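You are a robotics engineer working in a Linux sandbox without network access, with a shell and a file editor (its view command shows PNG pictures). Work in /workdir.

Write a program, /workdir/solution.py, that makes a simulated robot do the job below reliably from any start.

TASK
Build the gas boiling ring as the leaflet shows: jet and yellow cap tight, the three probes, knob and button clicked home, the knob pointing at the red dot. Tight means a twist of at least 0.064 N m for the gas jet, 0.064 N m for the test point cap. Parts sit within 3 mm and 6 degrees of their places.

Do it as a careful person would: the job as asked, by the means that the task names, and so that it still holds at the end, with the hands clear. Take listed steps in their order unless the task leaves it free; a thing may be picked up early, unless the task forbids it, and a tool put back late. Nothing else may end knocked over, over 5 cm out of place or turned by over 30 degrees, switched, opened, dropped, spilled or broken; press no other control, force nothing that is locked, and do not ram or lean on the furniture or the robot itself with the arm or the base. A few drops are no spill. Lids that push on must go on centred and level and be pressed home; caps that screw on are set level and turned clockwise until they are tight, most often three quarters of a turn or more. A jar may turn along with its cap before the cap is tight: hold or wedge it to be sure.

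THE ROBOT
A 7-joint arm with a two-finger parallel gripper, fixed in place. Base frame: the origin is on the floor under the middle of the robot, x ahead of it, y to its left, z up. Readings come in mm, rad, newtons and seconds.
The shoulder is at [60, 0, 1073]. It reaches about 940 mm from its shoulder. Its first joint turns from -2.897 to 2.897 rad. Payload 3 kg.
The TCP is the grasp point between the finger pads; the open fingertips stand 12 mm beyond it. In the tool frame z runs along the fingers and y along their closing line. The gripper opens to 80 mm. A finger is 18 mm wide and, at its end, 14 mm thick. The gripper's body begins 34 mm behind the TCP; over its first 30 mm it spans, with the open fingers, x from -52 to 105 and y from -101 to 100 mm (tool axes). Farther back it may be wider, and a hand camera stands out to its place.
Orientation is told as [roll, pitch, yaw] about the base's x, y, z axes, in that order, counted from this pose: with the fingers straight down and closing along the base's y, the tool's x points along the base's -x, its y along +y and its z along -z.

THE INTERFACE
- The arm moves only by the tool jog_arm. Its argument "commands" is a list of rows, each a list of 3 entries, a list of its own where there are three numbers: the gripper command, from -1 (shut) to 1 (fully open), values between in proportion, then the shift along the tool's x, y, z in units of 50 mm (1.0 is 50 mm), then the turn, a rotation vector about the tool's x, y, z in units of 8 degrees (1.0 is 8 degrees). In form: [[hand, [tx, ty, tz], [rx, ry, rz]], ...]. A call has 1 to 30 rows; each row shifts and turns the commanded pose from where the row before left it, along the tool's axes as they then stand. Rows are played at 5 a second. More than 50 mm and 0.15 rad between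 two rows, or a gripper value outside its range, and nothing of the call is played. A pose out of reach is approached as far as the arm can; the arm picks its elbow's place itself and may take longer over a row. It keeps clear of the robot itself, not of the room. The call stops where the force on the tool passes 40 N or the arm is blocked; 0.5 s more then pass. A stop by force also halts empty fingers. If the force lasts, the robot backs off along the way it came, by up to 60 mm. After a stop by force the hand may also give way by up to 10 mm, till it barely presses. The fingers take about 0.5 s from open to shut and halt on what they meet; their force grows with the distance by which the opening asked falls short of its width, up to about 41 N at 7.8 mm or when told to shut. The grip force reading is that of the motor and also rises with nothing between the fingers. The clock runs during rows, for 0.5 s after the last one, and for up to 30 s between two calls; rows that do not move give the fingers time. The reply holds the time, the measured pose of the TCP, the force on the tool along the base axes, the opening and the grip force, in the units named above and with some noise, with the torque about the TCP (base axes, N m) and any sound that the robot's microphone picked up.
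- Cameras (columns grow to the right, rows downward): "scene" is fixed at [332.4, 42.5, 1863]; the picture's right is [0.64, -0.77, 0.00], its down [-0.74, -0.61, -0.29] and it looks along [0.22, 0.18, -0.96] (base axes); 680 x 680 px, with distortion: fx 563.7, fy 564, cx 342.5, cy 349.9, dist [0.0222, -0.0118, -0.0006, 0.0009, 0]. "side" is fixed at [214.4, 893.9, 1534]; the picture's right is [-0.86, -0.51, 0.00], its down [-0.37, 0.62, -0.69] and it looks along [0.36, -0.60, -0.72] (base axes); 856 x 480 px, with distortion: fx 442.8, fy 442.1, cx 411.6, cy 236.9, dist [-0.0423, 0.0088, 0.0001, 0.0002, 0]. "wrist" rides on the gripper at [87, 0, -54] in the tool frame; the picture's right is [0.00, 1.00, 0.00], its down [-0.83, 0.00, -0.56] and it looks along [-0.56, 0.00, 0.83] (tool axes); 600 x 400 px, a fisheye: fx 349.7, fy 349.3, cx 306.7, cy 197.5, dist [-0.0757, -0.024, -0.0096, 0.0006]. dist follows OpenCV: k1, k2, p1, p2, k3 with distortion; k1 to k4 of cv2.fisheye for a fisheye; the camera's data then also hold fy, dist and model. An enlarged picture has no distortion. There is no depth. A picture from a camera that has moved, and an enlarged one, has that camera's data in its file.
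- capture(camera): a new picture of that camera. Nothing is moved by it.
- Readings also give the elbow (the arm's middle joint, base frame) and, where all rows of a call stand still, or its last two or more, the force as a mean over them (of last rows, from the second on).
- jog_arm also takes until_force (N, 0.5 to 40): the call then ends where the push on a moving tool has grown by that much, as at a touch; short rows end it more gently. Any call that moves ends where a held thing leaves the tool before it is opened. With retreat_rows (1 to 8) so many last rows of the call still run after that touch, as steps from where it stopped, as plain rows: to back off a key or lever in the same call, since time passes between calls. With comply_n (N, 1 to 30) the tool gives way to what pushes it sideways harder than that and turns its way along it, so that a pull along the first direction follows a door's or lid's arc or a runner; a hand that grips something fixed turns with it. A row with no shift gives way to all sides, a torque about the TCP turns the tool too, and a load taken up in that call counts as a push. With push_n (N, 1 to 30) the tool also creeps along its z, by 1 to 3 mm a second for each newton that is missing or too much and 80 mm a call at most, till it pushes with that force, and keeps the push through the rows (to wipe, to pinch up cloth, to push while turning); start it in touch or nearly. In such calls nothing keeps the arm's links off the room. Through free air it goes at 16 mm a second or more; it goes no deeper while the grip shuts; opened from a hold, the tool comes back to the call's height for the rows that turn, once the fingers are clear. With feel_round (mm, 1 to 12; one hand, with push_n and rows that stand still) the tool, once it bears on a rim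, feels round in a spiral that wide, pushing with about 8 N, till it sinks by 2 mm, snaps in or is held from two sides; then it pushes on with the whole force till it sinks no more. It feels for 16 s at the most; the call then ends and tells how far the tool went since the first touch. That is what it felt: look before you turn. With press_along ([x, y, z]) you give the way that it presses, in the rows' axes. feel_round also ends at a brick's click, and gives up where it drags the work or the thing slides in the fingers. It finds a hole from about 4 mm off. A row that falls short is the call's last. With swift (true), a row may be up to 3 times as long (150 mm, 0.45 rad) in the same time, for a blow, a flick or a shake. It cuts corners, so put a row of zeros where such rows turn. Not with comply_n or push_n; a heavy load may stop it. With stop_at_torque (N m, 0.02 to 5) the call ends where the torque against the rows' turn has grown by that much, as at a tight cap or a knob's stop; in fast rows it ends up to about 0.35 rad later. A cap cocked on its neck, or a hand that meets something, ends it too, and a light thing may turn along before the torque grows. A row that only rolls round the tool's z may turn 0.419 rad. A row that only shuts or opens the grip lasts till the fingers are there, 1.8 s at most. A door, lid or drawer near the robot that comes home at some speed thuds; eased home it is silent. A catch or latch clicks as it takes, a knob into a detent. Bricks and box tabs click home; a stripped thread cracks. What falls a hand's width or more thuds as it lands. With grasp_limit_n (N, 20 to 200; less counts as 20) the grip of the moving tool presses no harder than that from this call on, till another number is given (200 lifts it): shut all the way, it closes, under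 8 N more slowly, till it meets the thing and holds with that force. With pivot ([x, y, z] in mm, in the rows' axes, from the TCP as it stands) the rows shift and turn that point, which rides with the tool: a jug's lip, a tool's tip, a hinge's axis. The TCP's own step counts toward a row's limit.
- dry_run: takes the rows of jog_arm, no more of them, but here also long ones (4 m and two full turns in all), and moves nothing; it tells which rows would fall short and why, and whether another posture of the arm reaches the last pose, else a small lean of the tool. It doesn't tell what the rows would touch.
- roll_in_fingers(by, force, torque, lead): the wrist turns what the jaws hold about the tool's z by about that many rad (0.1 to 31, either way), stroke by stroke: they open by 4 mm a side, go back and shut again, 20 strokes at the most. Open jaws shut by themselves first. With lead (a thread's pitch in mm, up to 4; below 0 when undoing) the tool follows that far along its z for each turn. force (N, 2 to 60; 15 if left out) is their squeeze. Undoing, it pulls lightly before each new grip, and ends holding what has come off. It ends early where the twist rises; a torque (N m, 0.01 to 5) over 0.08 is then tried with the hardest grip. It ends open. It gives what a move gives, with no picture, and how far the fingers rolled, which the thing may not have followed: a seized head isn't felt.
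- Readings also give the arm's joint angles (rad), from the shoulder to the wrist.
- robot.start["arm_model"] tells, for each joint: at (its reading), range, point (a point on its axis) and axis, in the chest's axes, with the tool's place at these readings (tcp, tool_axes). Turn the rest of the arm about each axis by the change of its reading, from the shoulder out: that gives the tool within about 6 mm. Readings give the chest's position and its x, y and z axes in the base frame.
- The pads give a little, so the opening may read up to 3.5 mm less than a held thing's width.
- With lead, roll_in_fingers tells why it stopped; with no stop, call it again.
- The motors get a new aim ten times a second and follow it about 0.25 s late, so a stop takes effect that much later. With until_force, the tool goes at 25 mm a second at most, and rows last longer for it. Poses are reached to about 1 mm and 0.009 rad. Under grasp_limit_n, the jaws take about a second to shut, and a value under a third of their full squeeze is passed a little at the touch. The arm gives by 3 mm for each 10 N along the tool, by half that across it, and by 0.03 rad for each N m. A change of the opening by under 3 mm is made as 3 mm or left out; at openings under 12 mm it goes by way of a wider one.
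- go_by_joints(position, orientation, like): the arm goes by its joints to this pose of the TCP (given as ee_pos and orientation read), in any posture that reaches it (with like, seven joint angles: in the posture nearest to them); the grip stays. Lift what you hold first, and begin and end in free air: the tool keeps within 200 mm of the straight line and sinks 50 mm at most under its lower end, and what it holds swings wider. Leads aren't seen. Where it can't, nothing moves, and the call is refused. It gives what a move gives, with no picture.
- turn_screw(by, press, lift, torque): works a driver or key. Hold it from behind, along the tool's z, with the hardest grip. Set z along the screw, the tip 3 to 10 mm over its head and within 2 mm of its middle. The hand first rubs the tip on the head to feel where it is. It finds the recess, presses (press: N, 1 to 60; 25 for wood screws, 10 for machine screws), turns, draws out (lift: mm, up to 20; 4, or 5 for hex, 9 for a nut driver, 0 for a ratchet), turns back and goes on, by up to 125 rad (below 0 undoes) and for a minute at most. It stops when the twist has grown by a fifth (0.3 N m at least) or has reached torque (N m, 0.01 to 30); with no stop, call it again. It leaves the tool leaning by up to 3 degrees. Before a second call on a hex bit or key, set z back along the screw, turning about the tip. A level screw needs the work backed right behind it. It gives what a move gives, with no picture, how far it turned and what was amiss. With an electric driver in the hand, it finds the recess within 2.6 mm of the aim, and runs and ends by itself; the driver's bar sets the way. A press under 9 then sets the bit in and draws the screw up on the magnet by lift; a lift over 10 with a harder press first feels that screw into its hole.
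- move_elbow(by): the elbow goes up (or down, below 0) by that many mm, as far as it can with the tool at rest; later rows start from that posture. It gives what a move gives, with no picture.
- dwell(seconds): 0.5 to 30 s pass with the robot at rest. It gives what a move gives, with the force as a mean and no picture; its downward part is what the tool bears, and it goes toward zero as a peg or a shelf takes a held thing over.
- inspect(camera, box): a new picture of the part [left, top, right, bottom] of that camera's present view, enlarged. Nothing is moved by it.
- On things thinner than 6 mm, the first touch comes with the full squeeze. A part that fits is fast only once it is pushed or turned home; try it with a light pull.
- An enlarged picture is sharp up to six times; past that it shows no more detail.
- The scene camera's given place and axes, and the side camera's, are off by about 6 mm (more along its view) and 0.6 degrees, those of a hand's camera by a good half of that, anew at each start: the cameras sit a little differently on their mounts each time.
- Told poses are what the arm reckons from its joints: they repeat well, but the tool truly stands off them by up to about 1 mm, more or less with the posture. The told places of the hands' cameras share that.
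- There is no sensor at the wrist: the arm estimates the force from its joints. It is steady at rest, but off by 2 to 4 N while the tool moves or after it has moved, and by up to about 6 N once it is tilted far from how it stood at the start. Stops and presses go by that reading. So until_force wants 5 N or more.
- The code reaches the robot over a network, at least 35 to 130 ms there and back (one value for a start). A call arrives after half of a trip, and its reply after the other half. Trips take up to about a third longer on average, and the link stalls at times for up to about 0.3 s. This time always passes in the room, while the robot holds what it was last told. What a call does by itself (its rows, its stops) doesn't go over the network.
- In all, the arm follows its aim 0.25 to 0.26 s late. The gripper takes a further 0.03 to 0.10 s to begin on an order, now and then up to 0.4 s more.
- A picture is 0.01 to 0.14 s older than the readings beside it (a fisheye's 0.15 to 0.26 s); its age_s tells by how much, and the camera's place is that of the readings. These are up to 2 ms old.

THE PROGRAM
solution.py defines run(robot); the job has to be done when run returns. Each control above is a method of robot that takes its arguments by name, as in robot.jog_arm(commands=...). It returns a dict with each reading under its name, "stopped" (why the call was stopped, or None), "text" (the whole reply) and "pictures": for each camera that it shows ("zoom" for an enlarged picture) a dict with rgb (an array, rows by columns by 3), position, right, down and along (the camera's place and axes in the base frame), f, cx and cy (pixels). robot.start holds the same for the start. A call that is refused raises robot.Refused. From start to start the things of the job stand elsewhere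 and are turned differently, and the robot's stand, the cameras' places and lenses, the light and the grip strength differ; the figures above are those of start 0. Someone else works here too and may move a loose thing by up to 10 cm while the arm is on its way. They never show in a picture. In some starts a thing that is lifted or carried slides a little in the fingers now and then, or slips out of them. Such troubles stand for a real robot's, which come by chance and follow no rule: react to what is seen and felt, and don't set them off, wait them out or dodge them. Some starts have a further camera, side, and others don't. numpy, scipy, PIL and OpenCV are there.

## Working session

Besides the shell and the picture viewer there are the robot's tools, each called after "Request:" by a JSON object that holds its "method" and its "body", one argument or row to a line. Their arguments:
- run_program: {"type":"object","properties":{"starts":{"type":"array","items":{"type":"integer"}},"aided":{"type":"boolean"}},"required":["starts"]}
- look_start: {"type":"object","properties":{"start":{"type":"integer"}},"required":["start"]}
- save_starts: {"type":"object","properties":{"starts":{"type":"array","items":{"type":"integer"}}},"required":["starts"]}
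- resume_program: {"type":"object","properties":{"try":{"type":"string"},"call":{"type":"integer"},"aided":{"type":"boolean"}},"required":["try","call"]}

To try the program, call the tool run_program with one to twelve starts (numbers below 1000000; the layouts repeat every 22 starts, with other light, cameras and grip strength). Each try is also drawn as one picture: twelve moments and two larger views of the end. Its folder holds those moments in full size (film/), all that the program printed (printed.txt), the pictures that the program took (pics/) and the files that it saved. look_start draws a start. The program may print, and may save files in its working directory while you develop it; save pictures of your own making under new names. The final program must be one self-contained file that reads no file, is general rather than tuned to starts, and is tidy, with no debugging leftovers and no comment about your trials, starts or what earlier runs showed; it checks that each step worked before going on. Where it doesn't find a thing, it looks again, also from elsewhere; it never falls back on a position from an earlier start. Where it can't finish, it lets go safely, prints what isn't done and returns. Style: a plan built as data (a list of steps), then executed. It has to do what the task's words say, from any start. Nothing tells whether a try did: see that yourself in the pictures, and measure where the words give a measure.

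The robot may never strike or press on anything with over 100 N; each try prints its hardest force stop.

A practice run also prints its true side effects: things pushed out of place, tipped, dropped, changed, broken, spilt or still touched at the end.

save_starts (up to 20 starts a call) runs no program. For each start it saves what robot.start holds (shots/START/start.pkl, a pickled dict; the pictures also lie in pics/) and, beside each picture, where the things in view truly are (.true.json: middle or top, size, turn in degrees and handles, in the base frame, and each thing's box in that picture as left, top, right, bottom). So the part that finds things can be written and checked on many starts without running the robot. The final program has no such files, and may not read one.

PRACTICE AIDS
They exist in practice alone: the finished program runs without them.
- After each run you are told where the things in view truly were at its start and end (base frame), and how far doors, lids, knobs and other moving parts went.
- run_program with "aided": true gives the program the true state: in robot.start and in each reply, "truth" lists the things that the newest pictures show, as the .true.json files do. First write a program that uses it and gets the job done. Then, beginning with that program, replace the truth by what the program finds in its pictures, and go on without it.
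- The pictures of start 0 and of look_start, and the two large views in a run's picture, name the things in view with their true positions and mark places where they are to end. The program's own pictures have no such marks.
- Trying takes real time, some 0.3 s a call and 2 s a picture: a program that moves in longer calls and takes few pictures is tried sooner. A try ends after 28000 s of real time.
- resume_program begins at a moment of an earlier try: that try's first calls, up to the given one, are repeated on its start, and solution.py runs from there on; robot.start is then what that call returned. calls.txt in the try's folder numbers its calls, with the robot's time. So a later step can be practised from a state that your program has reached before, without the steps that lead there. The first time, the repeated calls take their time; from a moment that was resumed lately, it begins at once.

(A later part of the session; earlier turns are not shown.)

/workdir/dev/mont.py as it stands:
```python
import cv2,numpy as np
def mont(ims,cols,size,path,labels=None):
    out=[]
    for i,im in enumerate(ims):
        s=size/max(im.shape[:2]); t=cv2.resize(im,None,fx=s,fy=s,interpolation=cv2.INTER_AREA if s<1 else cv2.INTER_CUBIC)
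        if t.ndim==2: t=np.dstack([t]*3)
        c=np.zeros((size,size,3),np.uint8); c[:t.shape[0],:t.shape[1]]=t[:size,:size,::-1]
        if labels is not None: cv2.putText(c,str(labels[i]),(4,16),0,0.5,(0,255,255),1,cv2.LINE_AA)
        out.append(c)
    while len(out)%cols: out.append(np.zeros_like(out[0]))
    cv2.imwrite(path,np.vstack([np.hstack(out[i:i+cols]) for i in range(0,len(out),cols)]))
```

```bash
cd /workdir && cat src/h_find.py src/i_bench.py dev/trace.py
```

```text
# ---------------------------------------------------------------- finding things in pictures

def paint(view, name):
    """How surely each pixel shows that paint (0 to 1); the robot's own fingers show none."""
    if 'paints' not in view.kept:
        rgb = cv2.GaussianBlur(view.rgb.astype(np.float32), (0, 0), 1.0) + 6
        warm, sunny, light = np.log(rgb[..., 0] / rgb[..., 1]), np.log(rgb[..., 1] / rgb[..., 2]), rgb.max(axis=2)
        tint = np.hypot(warm, sunny)
        green = ramp(warm, -0.09, -0.16) * ramp(sunny, -0.12, -0.04)
        wood = ramp(warm + sunny, 0.12, 0.22) * ramp(warm, 0.0, 0.05) * ramp(tint, 0.6, 0.45) * ramp(light, 40, 60)
        golden = ramp(warm - 0.55 * sunny, 0.12, 0.0)
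        glare = ramp(light, 215, 240) * ramp(sunny - 2.5 * warm, 0.0, 0.12)
        paints = dict(
            green=green, bench=np.maximum(green, wood), clear=np.ones_like(green),
            red=ramp(warm, 0.35, 0.5) * ramp(sunny - 0.3 * warm, 0.15, 0.03),
            yellow=ramp(sunny, 0.65, 0.9) * golden * ramp(light, 35, 55),
            brass=np.maximum(ramp(sunny, 0.33, 0.48) * ramp(sunny, 1.15, 0.9) * golden, glare),
            copper=ramp(warm, 0.2, 0.35) * ramp(sunny, 0.15, 0.3) * ramp(warm - 0.5 * sunny, 0.02, 0.12),
            blue=ramp(warm + sunny, -0.25, -0.45) * ramp(sunny, -0.05, -0.15),
            black=np.maximum(ramp(tint, 0.17, 0.09) * ramp(light, 190, 110), ramp(light, 55, 35)),
            white=ramp(tint, 0.2, 0.11) * ramp(light, 70, 120),
            steel=ramp(tint, 0.22, 0.1) * ramp(light, 45, 75))
        clear = np.prod([~view.cover(*screen) for screen in hand_screens(view)], axis=0)
        view.kept['paints'] = {key: (mask * clear).astype(np.float32) for key, mask in paints.items()}
    return view.kept['paints'][name]


def paint_at(view, name, points):
    """The same at those of the points that lie in the picture."""
    pixels = view.project(points)
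    columns, rows = np.rint(pixels[view.inside(pixels)]).astype(int).T
    return paint(view, name)[rows, columns]


def hand_screens(view):
    return [] if view.tool is None else [(fingers(round(view.opening + 0.5)), view.tool), (PALM_FACE, view.tool)]


def fit(mesh, T, views, spread, reaches, screens=(), count=220, frame=None, colour=None):
    """The pose near T that suits the pictures, and how well each of them bears it out (0 to 1).

    The spread tells how far T may be off along the frame's axes (mm) and about them (rad)."""
    frame = pose(apply(T, mesh.middle)) if frame is None else frame
    rest = inverse(frame) @ T

    def placed(values):
        return frame @ pose(values[:3], values[3:]) @ rest

    def seen(values):
        return [apply(inverse(trace.view.camera) @ placed(values), trace.points) for trace in traces]

    values = np.zeros(6)
    for reach in reaches:
        traces = [Trace(view, mesh, placed(values), reach, count, [*screens, *hand_screens(view)], colour) for view in views]
        values = adjust(traces, seen, values, spread, reach)
    return placed(values), np.array([trace.support(points, reaches[-1] / 2) for trace, points in zip(traces, seen(values))])


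def halo(view, mesh, T):
    """Points just outside the solids, as the camera sees them."""
    middle = apply(T, mesh.middle)
    hull = cv2.convexHull(view.project(apply(T, mesh.corners)).astype(np.float32))[:, 0]
    hull = np.vstack([hull, hull[:1]])
    ends = np.r_[0, np.cumsum(np.linalg.norm(np.diff(hull, axis=0), axis=1))]
    pixels = np.array([np.interp(np.linspace(0, ends[-1], 24, False), ends, values) for values in hull.T]).T
    pixels += unit(pixels - hull.mean(axis=0)) * (1 + 0.8 * view.scale(middle))
    return view.eye + view.rays(pixels) * np.linalg.norm(middle - view.eye)


def search(view, mesh, poses, radius, step, colour='clear', share=0.5):
    """Slides each pose over the level; gives (score, pose) at the best place of each, the highest first."""
    marks = np.linspace(-radius, radius, 2 * round(radius / step) + 1)
    shifts = np.stack(np.meshgrid(marks, marks, 0), axis=-1).reshape(-1, 3)
    grain = view.grain(step * view.scale(apply(poses[0], mesh.middle)) * 0.6, colour)
    to_camera, found = inverse(view.camera), []
    slides = (shifts @ to_camera[:3, :3].T).astype(np.float32)[:, None]

    def swept(picture, points):
        pixels = view.flatten(points.astype(np.float32) + slides).astype(np.float32)
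        return cv2.remap(picture, pixels, None, cv2.INTER_LINEAR)

    for T in poses:
        spacing = mesh.size / (14 if mesh.size < 150 else 22)
        points, tangents = mesh.along(*mesh.outline(apply(inverse(T), view.eye), spacing)[:2])
        seen = apply(to_camera @ T, points)
        way = unit(view.flatten(apply(to_camera @ T, points + 0.1 * tangents)) - view.flatten(seen)) @ [1, 1j]
        edges = (swept(grain, seen).view(np.complex64)[..., 0] @ -np.conj(way ** 2)).real / (len(points) + 8)
        painted = swept(paint(view, colour), apply(to_camera @ T, mesh.core(30))).mean(axis=1)
        scores = (edges + 0.08) * ramp(painted, 0, 1.4 * share)
        if colour in VIVID:
            scores *= painted * (1 - swept(paint(view, colour), apply(to_camera, halo(view, mesh, T))).mean(axis=1)) ** 2
        found.append((scores.max(), shifted(T, shifts[np.argmax(scores)])))
    return sorted(found, key=lambda pair: -pair[0])


def paint_share(view, mesh, T, name, screens=()):
    """How much of what the picture shows of the solids has that paint."""
    points = apply(T, mesh.core(300))
    for screen, S in [*screens, *hand_screens(view)]:
        points = points[~screen.hides(apply(inverse(S), view.eye), apply(inverse(S), points))]
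    values = paint_at(view, name, points)
    return float(values.sum() / (len(values) + 10))


def resting(kind, turn, place, ground):
    """The part so turned, with its middle over the place, as low as it can lie there."""
    drop = np.min(apply(turn, kind.mesh.corners - kind.mesh.middle)[:, 2])
    height = ground.support(place)
    if 0.5 < turn[2, 2] < 0.99 and height < ground.floor + 2 * MAT:
        height = ground.floor
    return pose((*place[:2], height - drop)) @ turn @ pose(-kind.mesh.middle)


def sweep(view, kind, ground, turns):
    """The part's likeliest pose in each block of the pictured bench that has its paint: (score, pose)."""
    block_size, found = 56.0, []
    middle = view.on_plane(view.size / 2, ground.floor)
    for i, j in itertools.product(range(-6, 7), repeat=2):
        place = middle + block_size * np.array([i, j, 0])
        pixel, scale = view.project(place + kind.mesh.middle[2] * Z), view.scale(place)
        if not view.inside(pixel) or ground.support(place) > ground.floor + 30:
            continue
        half = (block_size + kind.mesh.size) * scale / 2
        window = tuple(slice(max(int(at - half), 0), int(at + half)) for at in pixel[::-1])
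        if (paint(view, 'bench')[window].mean() > 0.2
                and paint(view, kind.paint)[window].sum() > 0.015 * (kind.mesh.size * scale) ** 2 * kind.share):
            poses = [resting(kind, turn, place, ground) for turn in turns]
            step = np.clip(kind.mesh.size / 20, 1.5, 3)
            found.append(search(view, kind.mesh, poses, block_size / 2, step, kind.paint, kind.share)[0])
    return found


def likeness(kind, T, views, supports, screens=()):
    """How surely each picture shows that part at that pose."""
    shares = np.array([paint_share(view, kind.mesh, T, kind.paint, screens) for view in views])
    spills = np.array([paint_at(view, kind.paint, halo(view, kind.mesh, T)).sum() / 24 for view in views])
    return supports * ramp(shares, 0.03, kind.share) * (1 - spills * (kind.paint in VIVID))


def pointed(T, views):
    """The knob's pose, or that half a turn on: the one whose pointer lies on the white line."""
    line = np.linspace((0, 6, 28.2), (0, 15, 28.2), 8)
    return max((T, T @ spin(Z, np.pi)), key=lambda T: sum(view.sample(view.project(apply(T, line))).sum() for view in views))


def recognise(kind, views, place, radius, ground, fallen, known=(), screens=(), tries=4):
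    """The part's likeliest pose near the place, and how surely each picture shows it; the last one leads."""
    view = views[-1]
    fine = max(1.5 / view.scale(place), 0.6)
    step = max(radius / 14, fine)
    flat = kind.holder or ground.is_flat(place, 0.5 * kind.mesh.size + 6)

    def fitted(T, lean, reach):
        spread = [5, 5, 1.5 if len(views) == 1 else 4, lean, lean, 0.2]
        T, supports = fit(kind.mesh, T, views, spread, np.geomspace(reach, fine * len(views[-2:]), 3), screens, 160,
                          colour=kind.paint)
        if len(views) > 1:
            frame = pose(apply(T, kind.mesh.middle), view.camera[:3, :3])
            T, supports[-1:] = fit(kind.mesh, T, [view], [1, 1, 0.1, 0.01, 0.01, 0.01], (1.5, fine), screens, 160, frame, kind.paint)
        scores = likeness(kind, T, views, supports, screens)
        return scores.mean() + scores[-1] + 0.06 * (T[2, 2] > 0.85), T, scores

    found = [fitted(T, 0.1, 3) for T in known]
    for way in fallen:
        poses = [resting(kind, turn, place, ground) for turn in kind.lies(way, bool(flat))]
        found += [fitted(T, 0.015 if flat else 0.12, max(1.5 * step, 2))
                  for _, T in search(view, kind.mesh, poses, radius, step, kind.paint, kind.share)[:tries]]
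    worth, T, scores = max(found, key=lambda entry: entry[0])
    _, T, scores = max((worth + 0.02, T, scores), fitted(T, 0.1, 2), key=lambda entry: entry[0])
    return pointed(T, views) if kind is KNOB else kind.squared(T), scores


# ---------------------------------------------------------------- what stands on the bench

SEEN, SURE = 0.15, 0.4
ROLLERS = (JET, YELLOW_CAP, BUTTON)


@dataclass(eq=False)
class Part:
    kind: Kind
    pose: np.ndarray = None
    score: float = 0.0

    @property
    def middle(self):
        return apply(self.pose, self.kind.mesh.middle)

    def overlaps(self, other):
        ours, theirs = (apply(part.pose, part.kind.mesh.skin(part.kind.mesh.size / 14)[0]) for part in (self, other))
        if np.linalg.norm(self.middle - other.middle) > self.kind.mesh.size + other.kind.mesh.size:
            return False
        near = np.linalg.norm(ours[:, None, :2] - theirs[:, :2], axis=-1) < 5
        return max(near.any(axis=0).mean(), near.any(axis=1).mean()) > 0.35


def find_base(view, guess):
    """The base's pose near a guess of its middle, and how surely the picture shows it."""
    poses = [spot(*guess, yaw) for yaw in circle(72)]
    found = [fit(BASE, T, [view], [20, 20, 10, 1e-3, 1e-3, 0.1], (10, 6, 4, 2.5, 1.5), count=400)
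             for _, T in search(view, BASE, poses, 150, 6)[:4]]
    T, support = max(found, key=lambda pair: pair[1][0])
    return T, support[0]


def calibrate(base, views):
    """The base's pose, and how the hand's camera sits on its mount, from pictures of the base and the fingers."""
    def placed(values):
        return base @ pose(values[:3], values[3:6]), pose(values[6:9], values[9:])

    def seen(values):
        T, mount = placed(values)
        return [apply(inverse(trace.view.told @ mount) @ (T if mesh is BASE else trace.view.tool), trace.points)
                for trace, mesh in zip(traces, meshes)]

    values = np.zeros(12)
    meshes = [BASE] * len(views) + [fingers(round(view.opening, 1)) for view in views]
    for reach in (12, 8, 5, 3, 2, 1.5, 1, 0.8):
        T, mount = placed(values)
        for view in views:
            view.camera = view.told @ mount
        traces = [Trace(view, BASE, T, reach, 500, hand_screens(view)) for view in views]
        traces += [Trace(view, mesh, view.tool, reach, 150) for view, mesh in zip(views, meshes[len(views):])]
        values = adjust(traces, seen, values, [15, 15, 15, 1e-3, 1e-3, 0.05, 3, 3, 3, 0.008, 0.008, 0.008], reach)
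    return *placed(values), min(trace.support(points, 0.5) for trace, points in zip(traces[:len(views)], seen(values)))


def find_leaflet(view, front):
    """The leaflet's pose, given a frame at the base's far edge whose y points away from the robot."""
    poses = [front @ spot(x, 70, 0, turn) for x in (-120, 0, 120) for turn in np.radians(np.arange(-36, 37, 3))]
    found = [fit(LEAFLET, T, [view], [20, 20, 1, 1e-3, 1e-3, 0.1], (10, 6, 4), count=300)
             for _, T in search(view, LEAFLET, poses, 90, 5, 'steel')[:6]]
    scores = [support[0] * paint_share(view, LEAFLET, T, 'steel') for T, support in found]
    return found[np.argmax(scores)][0], max(scores)


def map_ground(views, floor):
    """The bench's top with its mats and the cloth."""
    ground = Relief(floor)
    cells = np.mgrid[:Relief.COUNT, :Relief.COUNT]
    for name, rise, lift, least in (('green', MAT, MAT, 20000), ('copper', 60, 25, 2500)):
        points = np.dstack([ground.places(*cells), np.full(cells[0].shape, floor + lift)]).astype(np.float32)
        votes = np.zeros((2, *cells[0].shape), np.float32)
        for view in views:
            pixels = view.project(points).astype(np.float32)
            weight = np.clip(unit(view.eye - points)[..., 2] - 0.5, 0, 1).astype(np.float32)
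            votes += [weight * cv2.remap(paint(view, mask), pixels, None, cv2.INTER_LINEAR)
                      for mask in (name, 'bench' if name == 'green' else 'clear')]
        mask = cv2.morphologyEx((votes[0] > 0.5 * votes[1] + 0.02).astype(np.uint8), cv2.MORPH_OPEN, np.ones((3, 3)))
        mask = cv2.morphologyEx(mask, cv2.MORPH_CLOSE, np.ones((17, 17)))
        for contour in cv2.findContours(mask, cv2.RETR_EXTERNAL, cv2.CHAIN_APPROX_SIMPLE)[0]:
            hull = cv2.convexHull(contour)
            if cv2.contourArea(hull) * Relief.CELL ** 2 > least:
                cv2.fillConvexPoly(ground.heights, hull, floor + rise)
    return ground


def in_the_open(view, kind, T, ground):
    """How fully the picture shows that part, with the bench or the base round it (0 to 1)."""
    middle = apply(T, kind.mesh.middle)
    ring = middle * [1, 1, 0] + ground.support(middle) * Z + np.array([level(a) for a in circle(24)]) * (kind.mesh.size * 0.55 + 9)
    around = paint_at(view, 'bench' if ground.support(middle) < ground.floor + 30 else 'clear', ring).sum() / 24
    return paint_share(view, kind.mesh, T, 'clear') * ramp(around, 0.1, 0.4)


def find_parts(views, ground, wanted, others, fallen):
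    """The wanted kinds' parts in the pictures, the surest first; each takes up a place of its own."""
    found = []
    for kind in sorted(set(wanted), key=lambda kind: -kind.mesh.size):
        turns = kind.lies(False)[:24 if kind is PAN_REST else 1] + (kind.lies(True)[::2] if fallen else [])
        marks = [(score, apply(T, kind.mesh.middle), view) for view in views for score, T in sweep(view, kind, ground, turns)]
        tried = []
        for _, place, view in sorted(marks, key=lambda mark: -mark[0]):
            fresh = all(np.linalg.norm(place - other) > 12 for other, seen_in in tried if seen_in is view)
            if fresh and len(tried) < 4 + 4 * wanted.count(kind) and not any(
                    np.linalg.norm((place - part.middle)[:2]) < part.kind.mesh.size / 2 and part.kind.paint == kind.paint
                    and part.kind.mesh.size > 2 * kind.mesh.size for part in [*others, *found] if part.score > SURE):
                tried.append((place, view))
                ways = (False, True) if fallen or kind in ROLLERS else (False,)
                T, scores = recognise(kind, [view], place, 12, ground, ways, tries=2)
                found.append(Part(kind, T, scores[0] * in_the_open(view, kind, T, ground)))
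    wanted, parts = list(wanted), []
    for part in sorted(found, key=lambda part: -part.score):
        if part.kind in wanted and part.score > SEEN and not any(part.overlaps(other) for other in [*others, *parts]):
            wanted.remove(part.kind)
            parts.append(part)
    return parts


class Bench:
    """What is known of the bench: the base, the ground, the loose parts and those that are fitted."""

    def __init__(self):
        self.base, self.leaflet, self.ground = None, None, Relief(BENCH_HEIGHT + 280)
        self.loose, self.holders, self.fitted = [], [], {}

    def built(self):
        return [Part(step.kind, self.base @ at, 1.0) for step, at in self.fitted.items()]

    def screens(self, point, without=None):
        """The parts that may stand in the way of a close look at the point."""
        return [(part.kind.mesh, part.pose) for part in self.loose + self.built()
                if part is not without and np.linalg.norm(part.middle - point) < 200]

    def relief(self, without=None):
        relief = self.ground.copy()
        solids = [(part.kind.mesh, part.pose) for part in self.loose + self.built() if part is not without]
        for mesh, T in solids + self.holders + ([] if self.base is None else [(BASE, self.base)]):
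            relief.add(mesh, T)
        return relief

    def furnish(self, ground):
        """Takes that as the ground, with the base and the leaflet on it."""
        self.ground = ground
        ground.add(PLATE_TOP, self.base)
        for T in self.leaflet:
            ground.add(LEAFLET, T)

    def free_places(self, relief, radius, shoulder):
        """A few flat and roomy places on the mats and on the base, well within reach."""
        places = [self.place(right, away) for right in range(-480, 481, 15) for away in range(-180, 181, 15)]
        places = np.array([place for place in places if relief.is_flat(place, radius)])
        places[:, 2] = relief.under(places)
        rise = places[:, 2] - relief.floor
        places = places[(np.abs(rise - MAT) < 1) | (np.abs(rise - PLATE) < 2)]
        crowding = sum(ramp(relief.under(places, margin) - places[:, 2], 0, 40) for margin in (30, 60, 100))
        picked = []
        for place in places[np.argsort(crowding + np.abs(np.linalg.norm((places - shoulder)[:, :2], axis=1) - 540) / 100)]:
            if len(picked) < 6 and all(np.linalg.norm(place - other) > 90 for other in picked):
                picked.append(place)
        return picked

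    def place(self, right, away):
        """A point of the bench's top, counted from the base's middle as the robot sees it."""
        middle = apply(self.base, (0, -24, -PLATE))
        back = self.base[:3, 1] * np.sign(self.base[:3, 1] @ middle)
        return middle + right * np.cross(back, Z) + away * back
# development wrapper: logs to trace.txt, saves views
import pickle, time, traceback, os
np.set_printoptions(precision=1, suppress=True, linewidth=200)
_log = open('trace.txt', 'w'); _t0 = time.time(); _S = dict(n=0, truth={}, views=[], fitter=None)
def LOG(*a):
    print(f"[{_S['n']}]", *a, file=_log, flush=True)
def _wrap(cls, name, after):
    inner = getattr(cls, name)
    def outer(self, *a, **k):
        r = inner(self, *a, **k); after(self, r, *a, **k); return r
    setattr(cls, name, outer)
def _call(self, r, control, **k):
    _S['n'] += 1
    for t in r.get('truth', []):
        old = [v for key, v in _S['truth'].items() if key[0] == t['name']]
        if old:
            o = min(old, key=lambda v: np.linalg.norm(np.subtract(v['centre'], t['centre'])))
            d = np.subtract(t['centre'], o['centre']); f = _S['fitter']
            if np.linalg.norm(d) > 1.5 and not (t['name'] == 'pan rest' and 50 < np.linalg.norm(d)) and not (f and f.hand.held and f.hand.held.kind.name == t['name']):
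                LOG('   MOVED', t['name'], d, 'tilt', o['tilt'], t['tilt'])
        _S['truth'] = {key: v for key, v in _S['truth'].items() if key[0] != t['name'] or t['name'] == 'pan rest'}
        _S['truth'][(t['name'], round(t['centre'][0] / 25), round(t['centre'][1] / 25))] = t
    odd = [l.replace('the force on the tool changed by as much as was asked', 'touch').split('; the commanded')[0] for l in r['text'].split('\n') if l.startswith(('heard', 'stopped', 'rolled', 'note')) or 'short' in l]
    if control not in ('jog_arm', 'inspect') or odd or 'push_n' in k:
        LOG('   ', control, {a: b for a, b in k.items() if a in ('push_n', 'until_force', 'feel_round')}, r.get('ee_pos'), 'F', r.get('force'), 'w', r.get('grip_width'), odd)
_wrap(Arm, 'call', _call)
def _err(kind, T):
    ts = [t for t in _S['truth'].values() if t['name'] == kind.name]
    m = apply(T, kind.mesh.middle); tilt = np.degrees(angle_between(T[:3, 2], Z))
    if not ts: return f'at {m} tilt {tilt:.0f}'
    t = min(ts, key=lambda t: np.linalg.norm(m - t['centre']))
    return f"at {m} tilt {tilt:.0f} err {m - t['centre']} truetilt {t['tilt']}"
def _keep(tag, view, solids):
    d = {k: v for k, v in view.__dict__.items() if k not in ('kept', 'rgb')}
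    _S['views'].append((view.number, tag, d, solids))
def _zoom(self, view, *a, **k): view.number = _S['n']; _S['view'] = view; d = view.tool is not None and (view.tool - self.arm.tool)[:3, 3]; np.abs(d).max() > 0.35 and LOG('   stale', d)
_wrap(Eyes, 'zoom', _zoom)
_find_base = find_base
def find_base(view, guess):
    T, s = _find_base(view, guess); LOG('find_base', T[:3, 3], f'{s:.2f}'); _keep('base', view, [('base', T)]); return T, s
_calibrate = calibrate
def calibrate(base, views):
    T, M, s = _calibrate(base, views); LOG('calibrate', T[:3, 3], M[:3, 3], rotvec(M) * 1000, f'{s:.2f}')
    for v in views: _keep('cal', v, [('base', T)])
    return T, M, s
_find_parts = find_parts
def find_parts(views, *a):
    t = time.time(); P = _find_parts(views, *a)
    LOG(f'find_parts {time.time() - t:.0f}s wanted {len(a[1])} found {len(P)}')
    for p in P: LOG('     ', p.kind.name, f'{p.score:.2f}', _err(p.kind, p.pose))
    for v in views: _keep('tile', v, [(p.kind.name, p.pose) for p in P])
    return P
def _refine(self, r, part, views, radius):
    LOG('  refine', part.kind.name, r, f'{part.score:.2f}', _err(part.kind, part.pose)); _keep('refine', views[-1], [(part.kind.name, part.pose)])
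_wrap(Scout, 'refine', _refine)
def _plan(self, r, part, *a):
    if r.tool is None: return LOG('  plan none')
    at = inverse(part.pose) @ r.tool
    LOG('  plan', f'cost {r.cost:.1f} at {at[:3, 3]} hold lean {np.degrees(angle_between(-at[:3, 2], Z)):.0f} tool x {r.tool[:3, 0]} z {r.tool[:3, 2]}')
_wrap(Hand, 'plan_halt', lambda self, r, *a: LOG('  HALT', r[0][:3, 3], r[0][:3, 2]))
_wrap(Hand, 'plan_grip', _plan)
_wrap(Hand, 'lower', lambda self, r, *a, **k: LOG(f'  lower {r:.1f}', (self.arm.tool - a[0])[:2, 3], 'F', self.arm.reading['force']))
_wrap(Hand, 'grasp', lambda self, r, part, w: LOG(f'  grasp {self.arm.opening:.1f}/{w}', self.held.pose[:3, 3]))
_fit = fit
def fit(mesh, T, views, *a, **k):
    r = _fit(mesh, T, views, *a, **k)
    if mesh is BASE: _S['base'] = (views[-1], r[1][0], (r[0] - T)[:3, 3])
    return r
_likeness = likeness
def likeness(*a):
    r = _likeness(*a); _S.setdefault('like', []).append(r.mean()); return r
_gauge = Scout.gauge
def gauge(self):
    before = self.hand.held.pose.copy(); _S['like'] = []
    try: return _gauge(self)
    finally:
        after = self.hand.held.pose
        LOG('  gauge', (after - before)[:3, 3], np.degrees(rotvec(after @ inverse(before))), f"{_S['like'][0]:.2f} {max(_S['like']):.2f} n{len(_S['like'])}", _err(self.hand.held.kind, self.hand.carried))
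        _keep('gauge', _S['view'], [(self.hand.held.kind.name, self.hand.carried), ('base', self.bench.base)])
Scout.gauge = gauge
_wrap(Scout, 'follow_base', lambda self, r, view: LOG(f"     base {_S['base'][1]:.2f}", _S['base'][2]))
def _seat(self, r, step, views):
    m = inverse(step.seat) @ r[0]
    LOG('  seat', step.name, m[:3, 3], np.degrees(rotvec(m)), f"{r[1]:.2f}"); _keep('seat', views[-1], [(step.kind.name, self.bench.base @ r[0]), ('base', self.bench.base)])
_wrap(Scout, 'seat_of', _seat)
_wrap(Fitter, 'offer', lambda self, r, step: LOG(f'  offer {r:.1f}'))
_wrap(Fitter, 'recover', lambda self, r: LOG('  RECOVERED', bool(self.hand.held)))
def _performed(self, r, step):
    LOG('STEP', step.name, r, f"clock {self.arm.reading['clock']:.0f} real {time.time() - _t0:.0f}")
_wrap(Fitter, 'perform', _performed)
_wrap(Fitter, '__init__', lambda self, r, *a: _S.update(fitter=self))
_init = Hitch.__init__
Hitch.__init__ = lambda self, *a: (LOG('HITCH', *a), _init(self, *a))[1]
_run = run
def run(robot):
    try: _run(robot)
    except Exception: LOG(traceback.format_exc()); print(traceback.format_exc()[-600:])
    pickle.dump(_S['views'], open('views.pkl', 'wb'))
```

Request:
{"method": "run_program", "body": {
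  "starts": [3,0],
  "aided": true
}}

```text
start 3: the program ran to its end; ended at 1031 s after 511 calls; force stops 0; side effects: none; picture: runs/019_start3/film.png
truly, at the start (base frame, mm): gas boiling ring middle [548.0, 182.0, 788.0], turned -93.0 degrees; spill ring middle [613.0, 466.0, 757.0], turned 118.0 degrees; burner body middle [467.0, 709.0, 762.0], turned -117.0 degrees; flame ring middle [394.0, 525.0, 757.0], turned -33.0 degrees; burner cap middle [378.0, 359.0, 752.0], turned 111.0 degrees; pan rest middle [622.0, -6.0, 787.0], turned 1.0 degrees; pan rest middle [623.0, -66.0, 787.0], turned 1.0 degrees; pan rest middle [624.0, -126.0, 787.0], turned 1.0 degrees; pan rest middle [625.0, -186.0, 787.0], turned 1.0 degrees; knob bezel middle [443.0, -13.0, 752.0], turned -89.0 degrees; gas jet middle [525.0, -287.0, 747.0], turned 63.0 degrees; igniter middle [524.0, -67.0, 774.0], turned -89.0 degrees; thermocouple middle [525.0, -122.0, 776.0], turned -89.0 degrees; pilot burner middle [523.0, -12.0, 773.0], turned -89.0 degrees; gas knob middle [379.0, -56.0, 762.0], turned -171.0 degrees; spark button middle [482.0, -117.0, 756.0], turned 136.0 degrees
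truly, at the end (base frame, mm): gas boiling ring middle [548.0, 181.0, 788.0], turned -92.0 degrees; spill ring middle [563.0, 182.0, 819.0], turned 154.0 degrees; burner body middle [562.0, 181.0, 832.0], turned -46.0 degrees; flame ring middle [562.0, 180.0, 856.0], turned 19.0 degrees; burner cap middle [562.0, 180.0, 868.0], turned -44.0 degrees; pan rest middle [510.0, 238.0, 849.0], turned 133.0 degrees; pan rest middle [506.0, 129.0, 849.0], turned -137.0 degrees; pan rest middle [620.0, 233.0, 849.0], turned 43.0 degrees; pan rest middle [615.0, 123.0, 849.0], turned -47.0 degrees; knob bezel middle [426.0, 187.0, 814.0], turned -147.0 degrees; gas jet middle [563.0, 181.0, 832.0], turned 154.0 degrees; igniter middle [565.0, 225.0, 837.0], turned 176.0 degrees; thermocouple middle [519.0, 183.0, 838.0], turned 175.0 degrees; pilot burner middle [561.0, 137.0, 835.0], turned 1.0 degrees; gas knob middle [426.0, 187.0, 833.0], turned -92.0 degrees; spark button middle [423.0, 107.0, 822.0], turned -168.0 degrees
done

start 0: the program ran to its end; ended at 225 s after 61 calls; force stops 0; side effects: none; picture: runs/019_start0/film.png
truly, at the start (base frame, mm): gas boiling ring middle [679.0, 238.0, 788.0], turned -96.0 degrees; spill ring middle [700.0, 573.0, 757.0], turned -87.0 degrees; burner body middle [473.0, 680.0, 767.0], turned -10.0 degrees; flame ring middle [546.0, 584.0, 757.0], turned -156.0 degrees; burner cap middle [505.0, 466.0, 756.0], turned 43.0 degrees; pan rest middle [749.0, 45.0, 787.0], turned 2.0 degrees; pan rest middle [751.0, -15.0, 787.0], turned 2.0 degrees; pan rest middle [753.0, -75.0, 787.0], turned 2.0 degrees; pan rest middle [754.0, -135.0, 787.0], turned 2.0 degrees; knob bezel middle [587.0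, -238.0, 744.0], turned -38.0 degrees; gas jet middle [687.0, -148.0, 755.0], turned 91.0 degrees; igniter middle [653.0, -18.0, 774.0], turned -88.0 degrees; thermocouple middle [654.0, -73.0, 776.0], turned -88.0 degrees; pilot burner middle [651.0, 37.0, 773.0], turned -88.0 degrees; gas knob middle [509.0, -43.0, 762.0], turned 125.0 degrees; spark button middle [600.0, -99.0, 756.0], turned -88.0 degrees
truly, at the end (base frame, mm): gas boiling ring middle [679.0, 238.0, 788.0], turned -96.0 degrees; spill ring middle [700.0, 573.0, 757.0], turned -87.0 degrees; burner body middle [473.0, 680.0, 767.0], turned -10.0 degrees; flame ring middle [546.0, 584.0, 757.0], turned -156.0 degrees; burner cap middle [505.0, 466.0, 756.0], turned 43.0 degrees; pan rest middle [749.0, 45.0, 787.0], turned 2.0 degrees; pan rest middle [751.0, -15.0, 787.0], turned 2.0 degrees; pan rest middle [753.0, -75.0, 787.0], turned 2.0 degrees; pan rest middle [754.0, -135.0, 787.0], turned 2.0 degrees; knob bezel middle [587.0, -238.0, 744.0], turned -38.0 degrees; gas jet middle [687.0, -148.0, 755.0], turned 91.0 degrees; igniter middle [653.0, -18.0, 774.0], turned -88.0 degrees; thermocouple middle [654.0, -73.0, 776.0], turned -88.0 degrees; pilot burner middle [651.0, 37.0, 773.0], turned -88.0 degrees; gas knob middle [509.0, -43.0, 762.0], turned 125.0 degrees; spark button middle [600.0, -99.0, 756.0], turned -88.0 degrees
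gas jet: no hold takes the gas jet to its seat
gas jet: no hold takes the gas jet to its seat
gas jet: no hold takes the gas jet to its seat
gas jet: no hold takes the gas jet to its seat
gas jet: no hold takes the gas jet to its seat
gas jet: no hold takes the gas jet to its seat
gas jet: no hold takes the gas jet to its seat
gas jet: no hold takes the gas jet to its seat
not done: gas jet
```

```bash
cd /workdir && ls runs | tail -5 && cut -c1-220 runs/019_start0/trace.txt | head -60; echo ......; grep -E "HITCH|STEP|MOVED|seat|heard|rolled|HALT" runs/019_start3/trace.txt | cut -c1-220
```

```text
016_start3
017_start3
018_start3
019_start0
019_start3
[2] find_base [ 560.7 -106.2  812.6] 0.08
[4]    stale [-0.3  0.3 -0.5]
[4] find_base [695.5 234.3 811.8] 0.47
[6]    stale [-0.5  0.7 -0.1]
[6] find_base [694.8 234.5 811.8] 0.49
[9]    stale [-0.2  0.5 -0.1]
[11]    stale [-1.3  0.3  0. ]
[13] calibrate [693.5 237.3 810.6] [-0.7  0.9  4.9] [-0.5  5.7 -2. ] 0.43
[17]    stale [-0.5  0.6 -0.4]
[19]    stale [-0.4  0.4 -0.2]
[21]    stale [ 0.1 -0.2 -0.4]
[23]    stale [-0.3 -0.4 -0.1]
[23] find_parts 28s wanted 16 found 16
[23]       burner cap 0.59 at [504.5 467.3 756. ] tilt 0 err [-0.5  1.3  0. ] truetilt 0
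[23]       flame ring 0.57 at [545.  584.4 758.2] tilt 2 err [-1.   0.4  1.2] truetilt 0
[23]       spill ring 0.56 at [699.5 573.9 756.3] tilt 0 err [-0.5  0.9 -0.7] truetilt 0
[23]       knob bezel 0.55 at [ 586.8 -238.4  745. ] tilt 1 err [-0.2 -0.4  1. ] truetilt 0
[23]       test point cap 0.51 at [ 503.7 -247.7  747.3] tilt 4
[23]       burner body 0.49 at [472.5 680.5 767.1] tilt 15 err [-0.5  0.5  0.1] truetilt 15
[23]       spark button 0.48 at [600.6 -98.8 755.8] tilt 3 err [ 0.6  0.2 -0.2] truetilt 0
[23]       pilot burner 0.48 at [652.3  38.  772.8] tilt 1 err [ 1.3  1.  -0.2] truetilt 0
[23]       gas knob 0.46 at [509.4 -42.5 762.3] tilt 1 err [0.4 0.5 0.3] truetilt 0
[23]       pan rest 0.44 at [747.6  44.6 788.1] tilt 0 err [-1.4 -0.4  1.1] truetilt 2
[23]       pan rest 0.43 at [751.1 -75.5 788.1] tilt 0 err [-1.9 -0.5  1.1] truetilt 2
[23]       pan rest 0.42 at [ 752.5 -135.4  788.1] tilt 0 err [-1.5 -0.4  1.1] truetilt 2
[23]       pan rest 0.42 at [749.1 -15.1 788.1] tilt 0 err [-1.9 -0.1  1.1] truetilt 2
[23]       gas jet 0.37 at [ 682.7 -147.6  756.4] tilt 90 err [-4.3  0.4  1.4] truetilt 90
[23]       igniter 0.29 at [653.4 -17.1 774.4] tilt 0 err [0.4 0.9 0.4] truetilt 0
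[23]       thermocouple 0.26 at [659.3 -68.9 775.9] tilt 0 err [ 5.3  4.1 -0.1] truetilt 0
[25]    stale [ 0.1 -0.4  0.1]
[25]   refine gas jet True 0.63 at [ 687.2 -147.6  756. ] tilt 90 err [0.2 0.4 1. ] truetilt 90
[27]    stale [-1.1  0.8 -0.4]
[27]   refine igniter True 0.46 at [651.8 -16.8 774.7] tilt 1 err [-1.2  1.2  0.7] truetilt 0
[29]    stale [-1.2  0.3 -0.2]
[29]   refine thermocouple True 0.45 at [653.5 -72.3 776.1] tilt 0 err [-0.5  0.7  0.1] truetilt 0
[31]    stale [-1.   0.8 -0.3]
[31]   refine gas jet True 0.61 at [ 686.8 -147.   755.4] tilt 90 err [-0.2  1.   0.4] truetilt 90
[31]   plan none
[31] HITCH no hold takes the gas jet to its seat
[33]   RECOVERED False
[35]    stale [-1.   0.4  0. ]
[35]   refine gas jet True 0.62 at [ 686.6 -147.3  755.2] tilt 90 err [-0.4  0.7  0.2] truetilt 90
[35]   plan none
[35] HITCH no hold takes the gas jet to its seat
[37]   RECOVERED False
[39]    stale [-1.   0.6 -0.1]
[39]   refine gas jet True 0.62 at [ 686.5 -147.   755.2] tilt 90 err [-0.5  1.   0.2] truetilt 90
[39]   plan none
[39] HITCH no hold takes the gas jet to its seat
[41]   RECOVERED False
[43]    stale [-0.9  0.5 -0.6]
[43]   refine gas jet True 0.62 at [ 686.5 -147.3  755. ] tilt 90 err [-0.5  0.7 -0. ] truetilt 90
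[43]   plan none
[43] HITCH no hold takes the gas jet to its seat
[45]   RECOVERED False
[47]    stale [-1.2  0.6  0. ]
[47]   refine gas jet True 0.63 at [ 686.2 -147.1  755.2] tilt 90 err [-0.8  0.9  0.2] truetilt 90
[47]   plan none
[47] HITCH no hold takes the gas jet to its seat
[49]   RECOVERED False
......
[33]   HALT [658.8 177.3 810.5] [0. 0. 1.]
[85]    MOVED gas jet [ 0.  0. -4.] tilt 0 0
[87]   seat gas jet [ 0.1  0.3 -0.2] [ 0.5 -0.1 36.1] 0.45
[87] STEP gas jet True clock 259 real 440
[123]   seat test point cap [-0.5 -0.  -0.3] [0.  0.2 1.1] 0.57
[123] STEP test point cap True clock 383 real 579
[147]     jog_arm {'push_n': 30} [565.4, 226.7, 848.7] F [-8.2, -3.1, 29.9] w 10.9 ['heard: snap']
[151]   seat igniter [ 0.4 -0.1 -0.3] [-0.2 -1.  -0.6] 0.52
[151] STEP igniter True clock 431 real 644
[175]     jog_arm {'push_n': 30} [519.3, 184.1, 843.6] F [-6.7, -1.3, 29.5] w 11.5 ['heard: snap']
[179]   seat thermocouple [ 0.1 -0.  -0.4] [-0.1 -0.5  1.2] 0.41
[179] STEP thermocouple True clock 477 real 701
[203]     jog_arm {'push_n': 30} [561.1, 138.2, 843.4] F [-11.2, -5.0, 30.0] w 11.2 ['heard: snap']
[207]   seat pilot burner [ 0.1  0.1 -0.5] [-0.  -0.5 -2.2] 0.44
[207] STEP pilot burner True clock 523 real 769
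[221]    MOVED spill ring [3. 2. 0.] tilt 0 0
[239]   seat spill ring [-0.7 -0.7  0. ] [0.2 0.2 0.3] 0.41
[239] STEP spill ring True clock 572 real 831
[266]   seat burner body [ 0.3 -0.6  0.1] [ 0.  -0.1  0.2] 0.48
[266] STEP burner body True clock 620 real 904
[293]   seat flame ring [-0.4 -0.2 -0.1] [ 1.   0.6 -1. ] 0.34
[293] STEP flame ring True clock 665 real 960
[320]   seat burner cap [ 0.6 -0.3 -0.7] [1.4 0.5 0.9] 0.48
[320] STEP burner cap True clock 712 real 1010
[347]   seat pan rest 1 [-0.1  0.1 -2.9] [ 0.3 -0.1 -0. ] 0.51
[347] STEP pan rest 1 True clock 755 real 1064
[373]   seat pan rest 2 [-0.2 -0.2 -3.1] [-0.1 -0.   0. ] 0.46
[373] STEP pan rest 2 True clock 797 real 1130
[397]    MOVED pan rest [ 1.  0. -2.] tilt 1 2
[399]   seat pan rest 3 [ 1.  -0.3 -2.1] [-0.4 -1.7 -0. ] 0.44
[399] STEP pan rest 3 True clock 845 real 1197
[423]    MOVED pan rest [ 2.  0. -1.] tilt 0 2
[425]   seat pan rest 4 [1.2 0.  0.9] [ 0.3 -1.9 -0.2] 0.35
[425] STEP pan rest 4 True clock 891 real 1257
[452]   seat knob bezel [-0.5  0.  -0.8] [ 0.4 -0.1 -0.3] 0.51
[452] STEP knob bezel True clock 929 real 1313
[478]     jog_arm {'push_n': 30} [425.7, 187.3, 851.6] F [-10.2, -4.0, 29.2] w 10.9 ['heard: snap']
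[482]   seat gas knob [-0.1 -0.3  0.1] [-0.  -0.6 -0.3] 0.38
[482] STEP gas knob True clock 987 real 1383
[507]     jog_arm {'push_n': 30} [423.1, 107.4, 828.5] F [-10.8, -7.0, 32.0] w 16.8 ['heard: snap']
[511]   seat spark button [-0.2  0.2 -0.1] [ 0.3  0.2 -0.9] 0.53
[511] STEP spark button True clock 1030 real 1449
```

View /workdir/runs/019_start3/film.png

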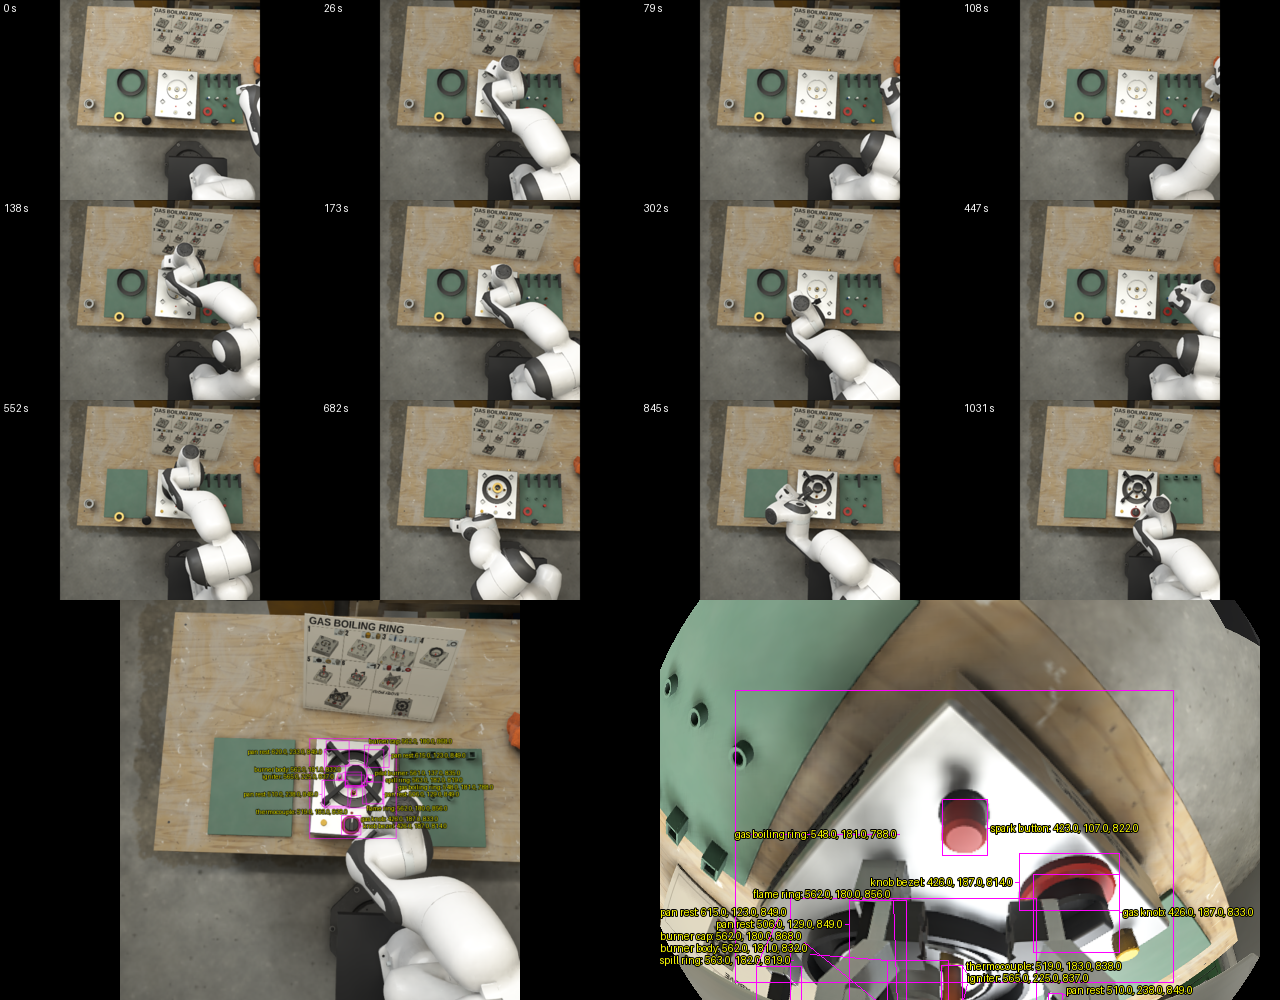

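```bash
cd /workdir && cat dev/t7.py dev/lib.py; cat src/c_shapes.py; python dev/show.py runs/019_start0 23,31 2 600 2>&1 | tail -3
```

```text
from show import *
KK={k.name:k for k in list(globals().values()) if isinstance(k,Kind)}
class R: start=pickle.load(open('shots/3/start.pkl','rb'))
V=views('runs/016_start3')
arm=Arm(R); bench=Bench(); hand=Hand(arm,bench)
bench.base=[s for n,t,v,s in V if t=='cal'][0][0][1]
front = pose(bench.place(0, 143), heading(bench.place(1, 0) - bench.place(0, 0)) * Z)
bench.leaflet=[find_leaflet([v for n,t,v,s in V if t=='base'][-1],front)[0]]
tiles=[v for n,t,v,s in V if t=='tile']
bench.furnish(map_ground(tiles,bench.base[2,3]-PLATE))
bench.loose=[Part(KK[n],T,1) for n,T in [s for n,t,v,s in V if t=='tile'][0]]
jet=[p for p in bench.loose if p.kind is JET][0]; jet.pose=V[-1][3][0][1]

goals=raised(bench.base@PLAN[0].seat@np.array([spin(Z,a) for a in circle(24)]),3.7)
t=time.time(); g=hand.plan_grip(jet,goals); print(g.cost,g.tool is not None and inverse(jet.pose)@g.tool,time.time()-t)
t=time.time(); print(bench.free_places(bench.relief(),20,arm.shoulder)); print(hand.plan_halt(jet,goals)[0],time.time()-t)
import glob,pickle,sys,os,json,time
sys.path.insert(0,'/workdir/dev')
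from mont import mont
for _f in sorted(glob.glob('/workdir/src/*.py')):
    exec(compile(open(_f).read(),_f,'exec'))
np.set_printoptions(precision=2,suppress=True,linewidth=170)
def draw(view,mesh,T,count=700,im=None,screens=(),col=None):
    im=view.rgb.copy() if im is None else im
    t=Trace(view,mesh,T,0.5,count,screens)
    if not len(t.points): return im
    m,w=t.match(apply(inverse(view.camera)@T,t.points),max(0.25,1/t.scale))
    for p,ww in zip(t.pixels,w):
        cv2.circle(im,(int(p[0]*8),int(p[1]*8)),8,col or ((0,255,0) if ww>0.15 else (255,0,255)),-1,cv2.LINE_AA,3)
    return im
def asview(d):
    v=View.__new__(View); v.__dict__.update(d); v.kept={}; return v
def loadlog(run):
    log,truth=pickle.load(open(run+'/log.pkl','rb')); return [(n,asview(d)) for n,d in log],truth


# ---------------------------------------------------------------- the shapes of the hand and the things

def spot(x, y, z=0.0, turn=0.0):
    return pose((x, y, z), (0, 0, turn))


def finger(at):
    pad = [(-8.8, -5.5), (8.8, -5.5), (8.8, 9.7), (5.4, 11.7), (-5.4, 11.7), (-8.8, 9.7)]
    flat = at @ spin(X, np.pi / 2)
    return [prism(pad, -9.4, 0, flat), prism(pad, -14.4, -9.4, flat),
            prism(oblong((-10.7, 10.7), (20.5, 25.6)), -27.5, -5.9, at, oblong((-9, 9), (8.2, 16))),
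            block((-10.7, 10.7), (12, 26), (-36, -27.5), at)]


@functools.cache
def fingers(gap):
    return Mesh(*finger(spot(0, gap / 2)), *finger(spot(0, -gap / 2, 0, np.pi)))


PALM = Mesh(prism(oblong((-31, 31), (-104, 102)), -98, -34, top=oblong((-18, 18), (-101, 100))),
            block((-53, -29), (-18, 18), (-92, -42)),
            block((-15, 15), (-15, 15), (-30, 0), pose((87, 0, -54), -0.59 * Y)),
            prism(oblong((30, 55), (-6, 6)), -108, -68, top=oblong((80, 105), (-6, 6))),
            block((-40, 40), (-96, 100), (-148, -100)), peg(47, -200, -98, sides=12)).cloud(9.0)
PALM_FACE = Mesh(block((-53, 18), (-101, 100), (-36, -34)))
JOINT = 62 * np.array([[np.cos(a) * np.sin(b), np.sin(a) * np.sin(b), -np.cos(b)]
                       for a in circle(8) for b in (0.3, 0.9, 1.5)])

BENCH_HEIGHT, PLATE, MAT = 740.0, 70.7, 8.0
PROBE_SEATS = {'left': (-44, 0), 'front': (0, -44), 'right': (44, 0)}
CORNERS = [spot(*112 * level(a)[:2], 0, a) for a in np.pi / 4 + circle(4)]
TEST_POINT, SPINDLE, STEM, RED_DOT = (-80, -137), (0, -137), (80, -137), (0, -101)

BASE = Mesh(
    block((-119, 119), (-167.1, 119), (-60, -1.8)),
    lathe([(54.9, 0), (60, 0), (60, 4), (57.6, 7.9), (54.9, 7.9)], 48),
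    peg(15, 0, 12.1, 1.2), peg(3.85, 12.1, 20.8, 0.9, 16),
    *[lathe([(5, 0), (8.5, 0), (8.5, 12), (6.4, 12), (5, 10.6)], 24, spot(*at)) for at in PROBE_SEATS.values()],
    *[lathe([(10.5, 0), (16, 0), (16, 25.9), (12.3, 25.9), (10.5, 23.9)], 4, pose(at[:3, 3])) for at in CORNERS],
    peg(3.85, -1, 0.3, 0, 24, spot(*RED_DOT)),
    peg(12.05, 0, 8.45, 1.2, 32, spot(*SPINDLE)), peg(3.95, 8.45, 17.8, 0, 16, spot(*SPINDLE)),
    peg(9, 0, 4.8, 0, 6, spot(*TEST_POINT, 0, np.pi / 6)), peg(3.87, 4.8, 13.75, 0.9, 16, spot(*TEST_POINT)),
    peg(10.9, 0, 3.8, 0, 32, spot(*STEM)), peg(4, 3.8, 11.65, 0, 16, spot(*STEM)))
PLATE_TOP = Mesh(block((-120, 120), (-168, 120), (-2, 0)), block((60, 90), (120, 140), (-40, -20)))
LEAFLET = Mesh(block((-211, 211), (0, 2), (0, 299), spin(X, -0.54)))
PROBE_HOLDER = Mesh(peg(9, 0, 11.5, sides=12))
REST_HOLDER = Mesh(block((-12, 12), (-12, 12), (0, 22)))
```

```bash
cd /workdir; cat dev/show.py
```

```text
from lib import *
KINDS={k.name:k.mesh for k in list(globals().values()) if isinstance(k,Kind)}; KINDS['base']=BASE
def views(run):
    out=[]; calls=[int(l.split()[0]) for l in open(run+'/calls.txt') if 'inspect' in l]; pngs=sorted(glob.glob(run+'/pics/*_zoom.png'),key=lambda p:int(os.path.basename(p).split('_')[0])); file=dict(zip(calls[-len(pngs):],pngs))
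    for n,tag,d,solids in pickle.load(open(run+'/views.pkl','rb')):
        v=asview(d); v.rgb=cv2.imread(file[n])[...,::-1].copy(); out.append((n,tag,v,solids))
    return out
if __name__=='__main__':
    run=glob.glob('runs/'+sys.argv[1]+'*')[0] if not sys.argv[1].startswith('runs') else sys.argv[1]
    want=sys.argv[2].split(','); cols=int(sys.argv[3]) if len(sys.argv)>3 else 4; size=int(sys.argv[4]) if len(sys.argv)>4 else 400
    ims,labels=[],[]
    for n,tag,v,solids in views(run):
        if (tag in want or str(n) in want) and f'{n} {tag}' not in labels:
            im=v.rgb.copy()
            if len(sys.argv)<6:
              for name,T in solids:
                try: im=draw(v,KINDS[name],T,300 if name=='base' else 90,im)
                except Exception as e: pass
            ims.append(im); labels.append(f'{n} {tag}')
    mont(ims,cols,size,'v/a.png',labels)
```

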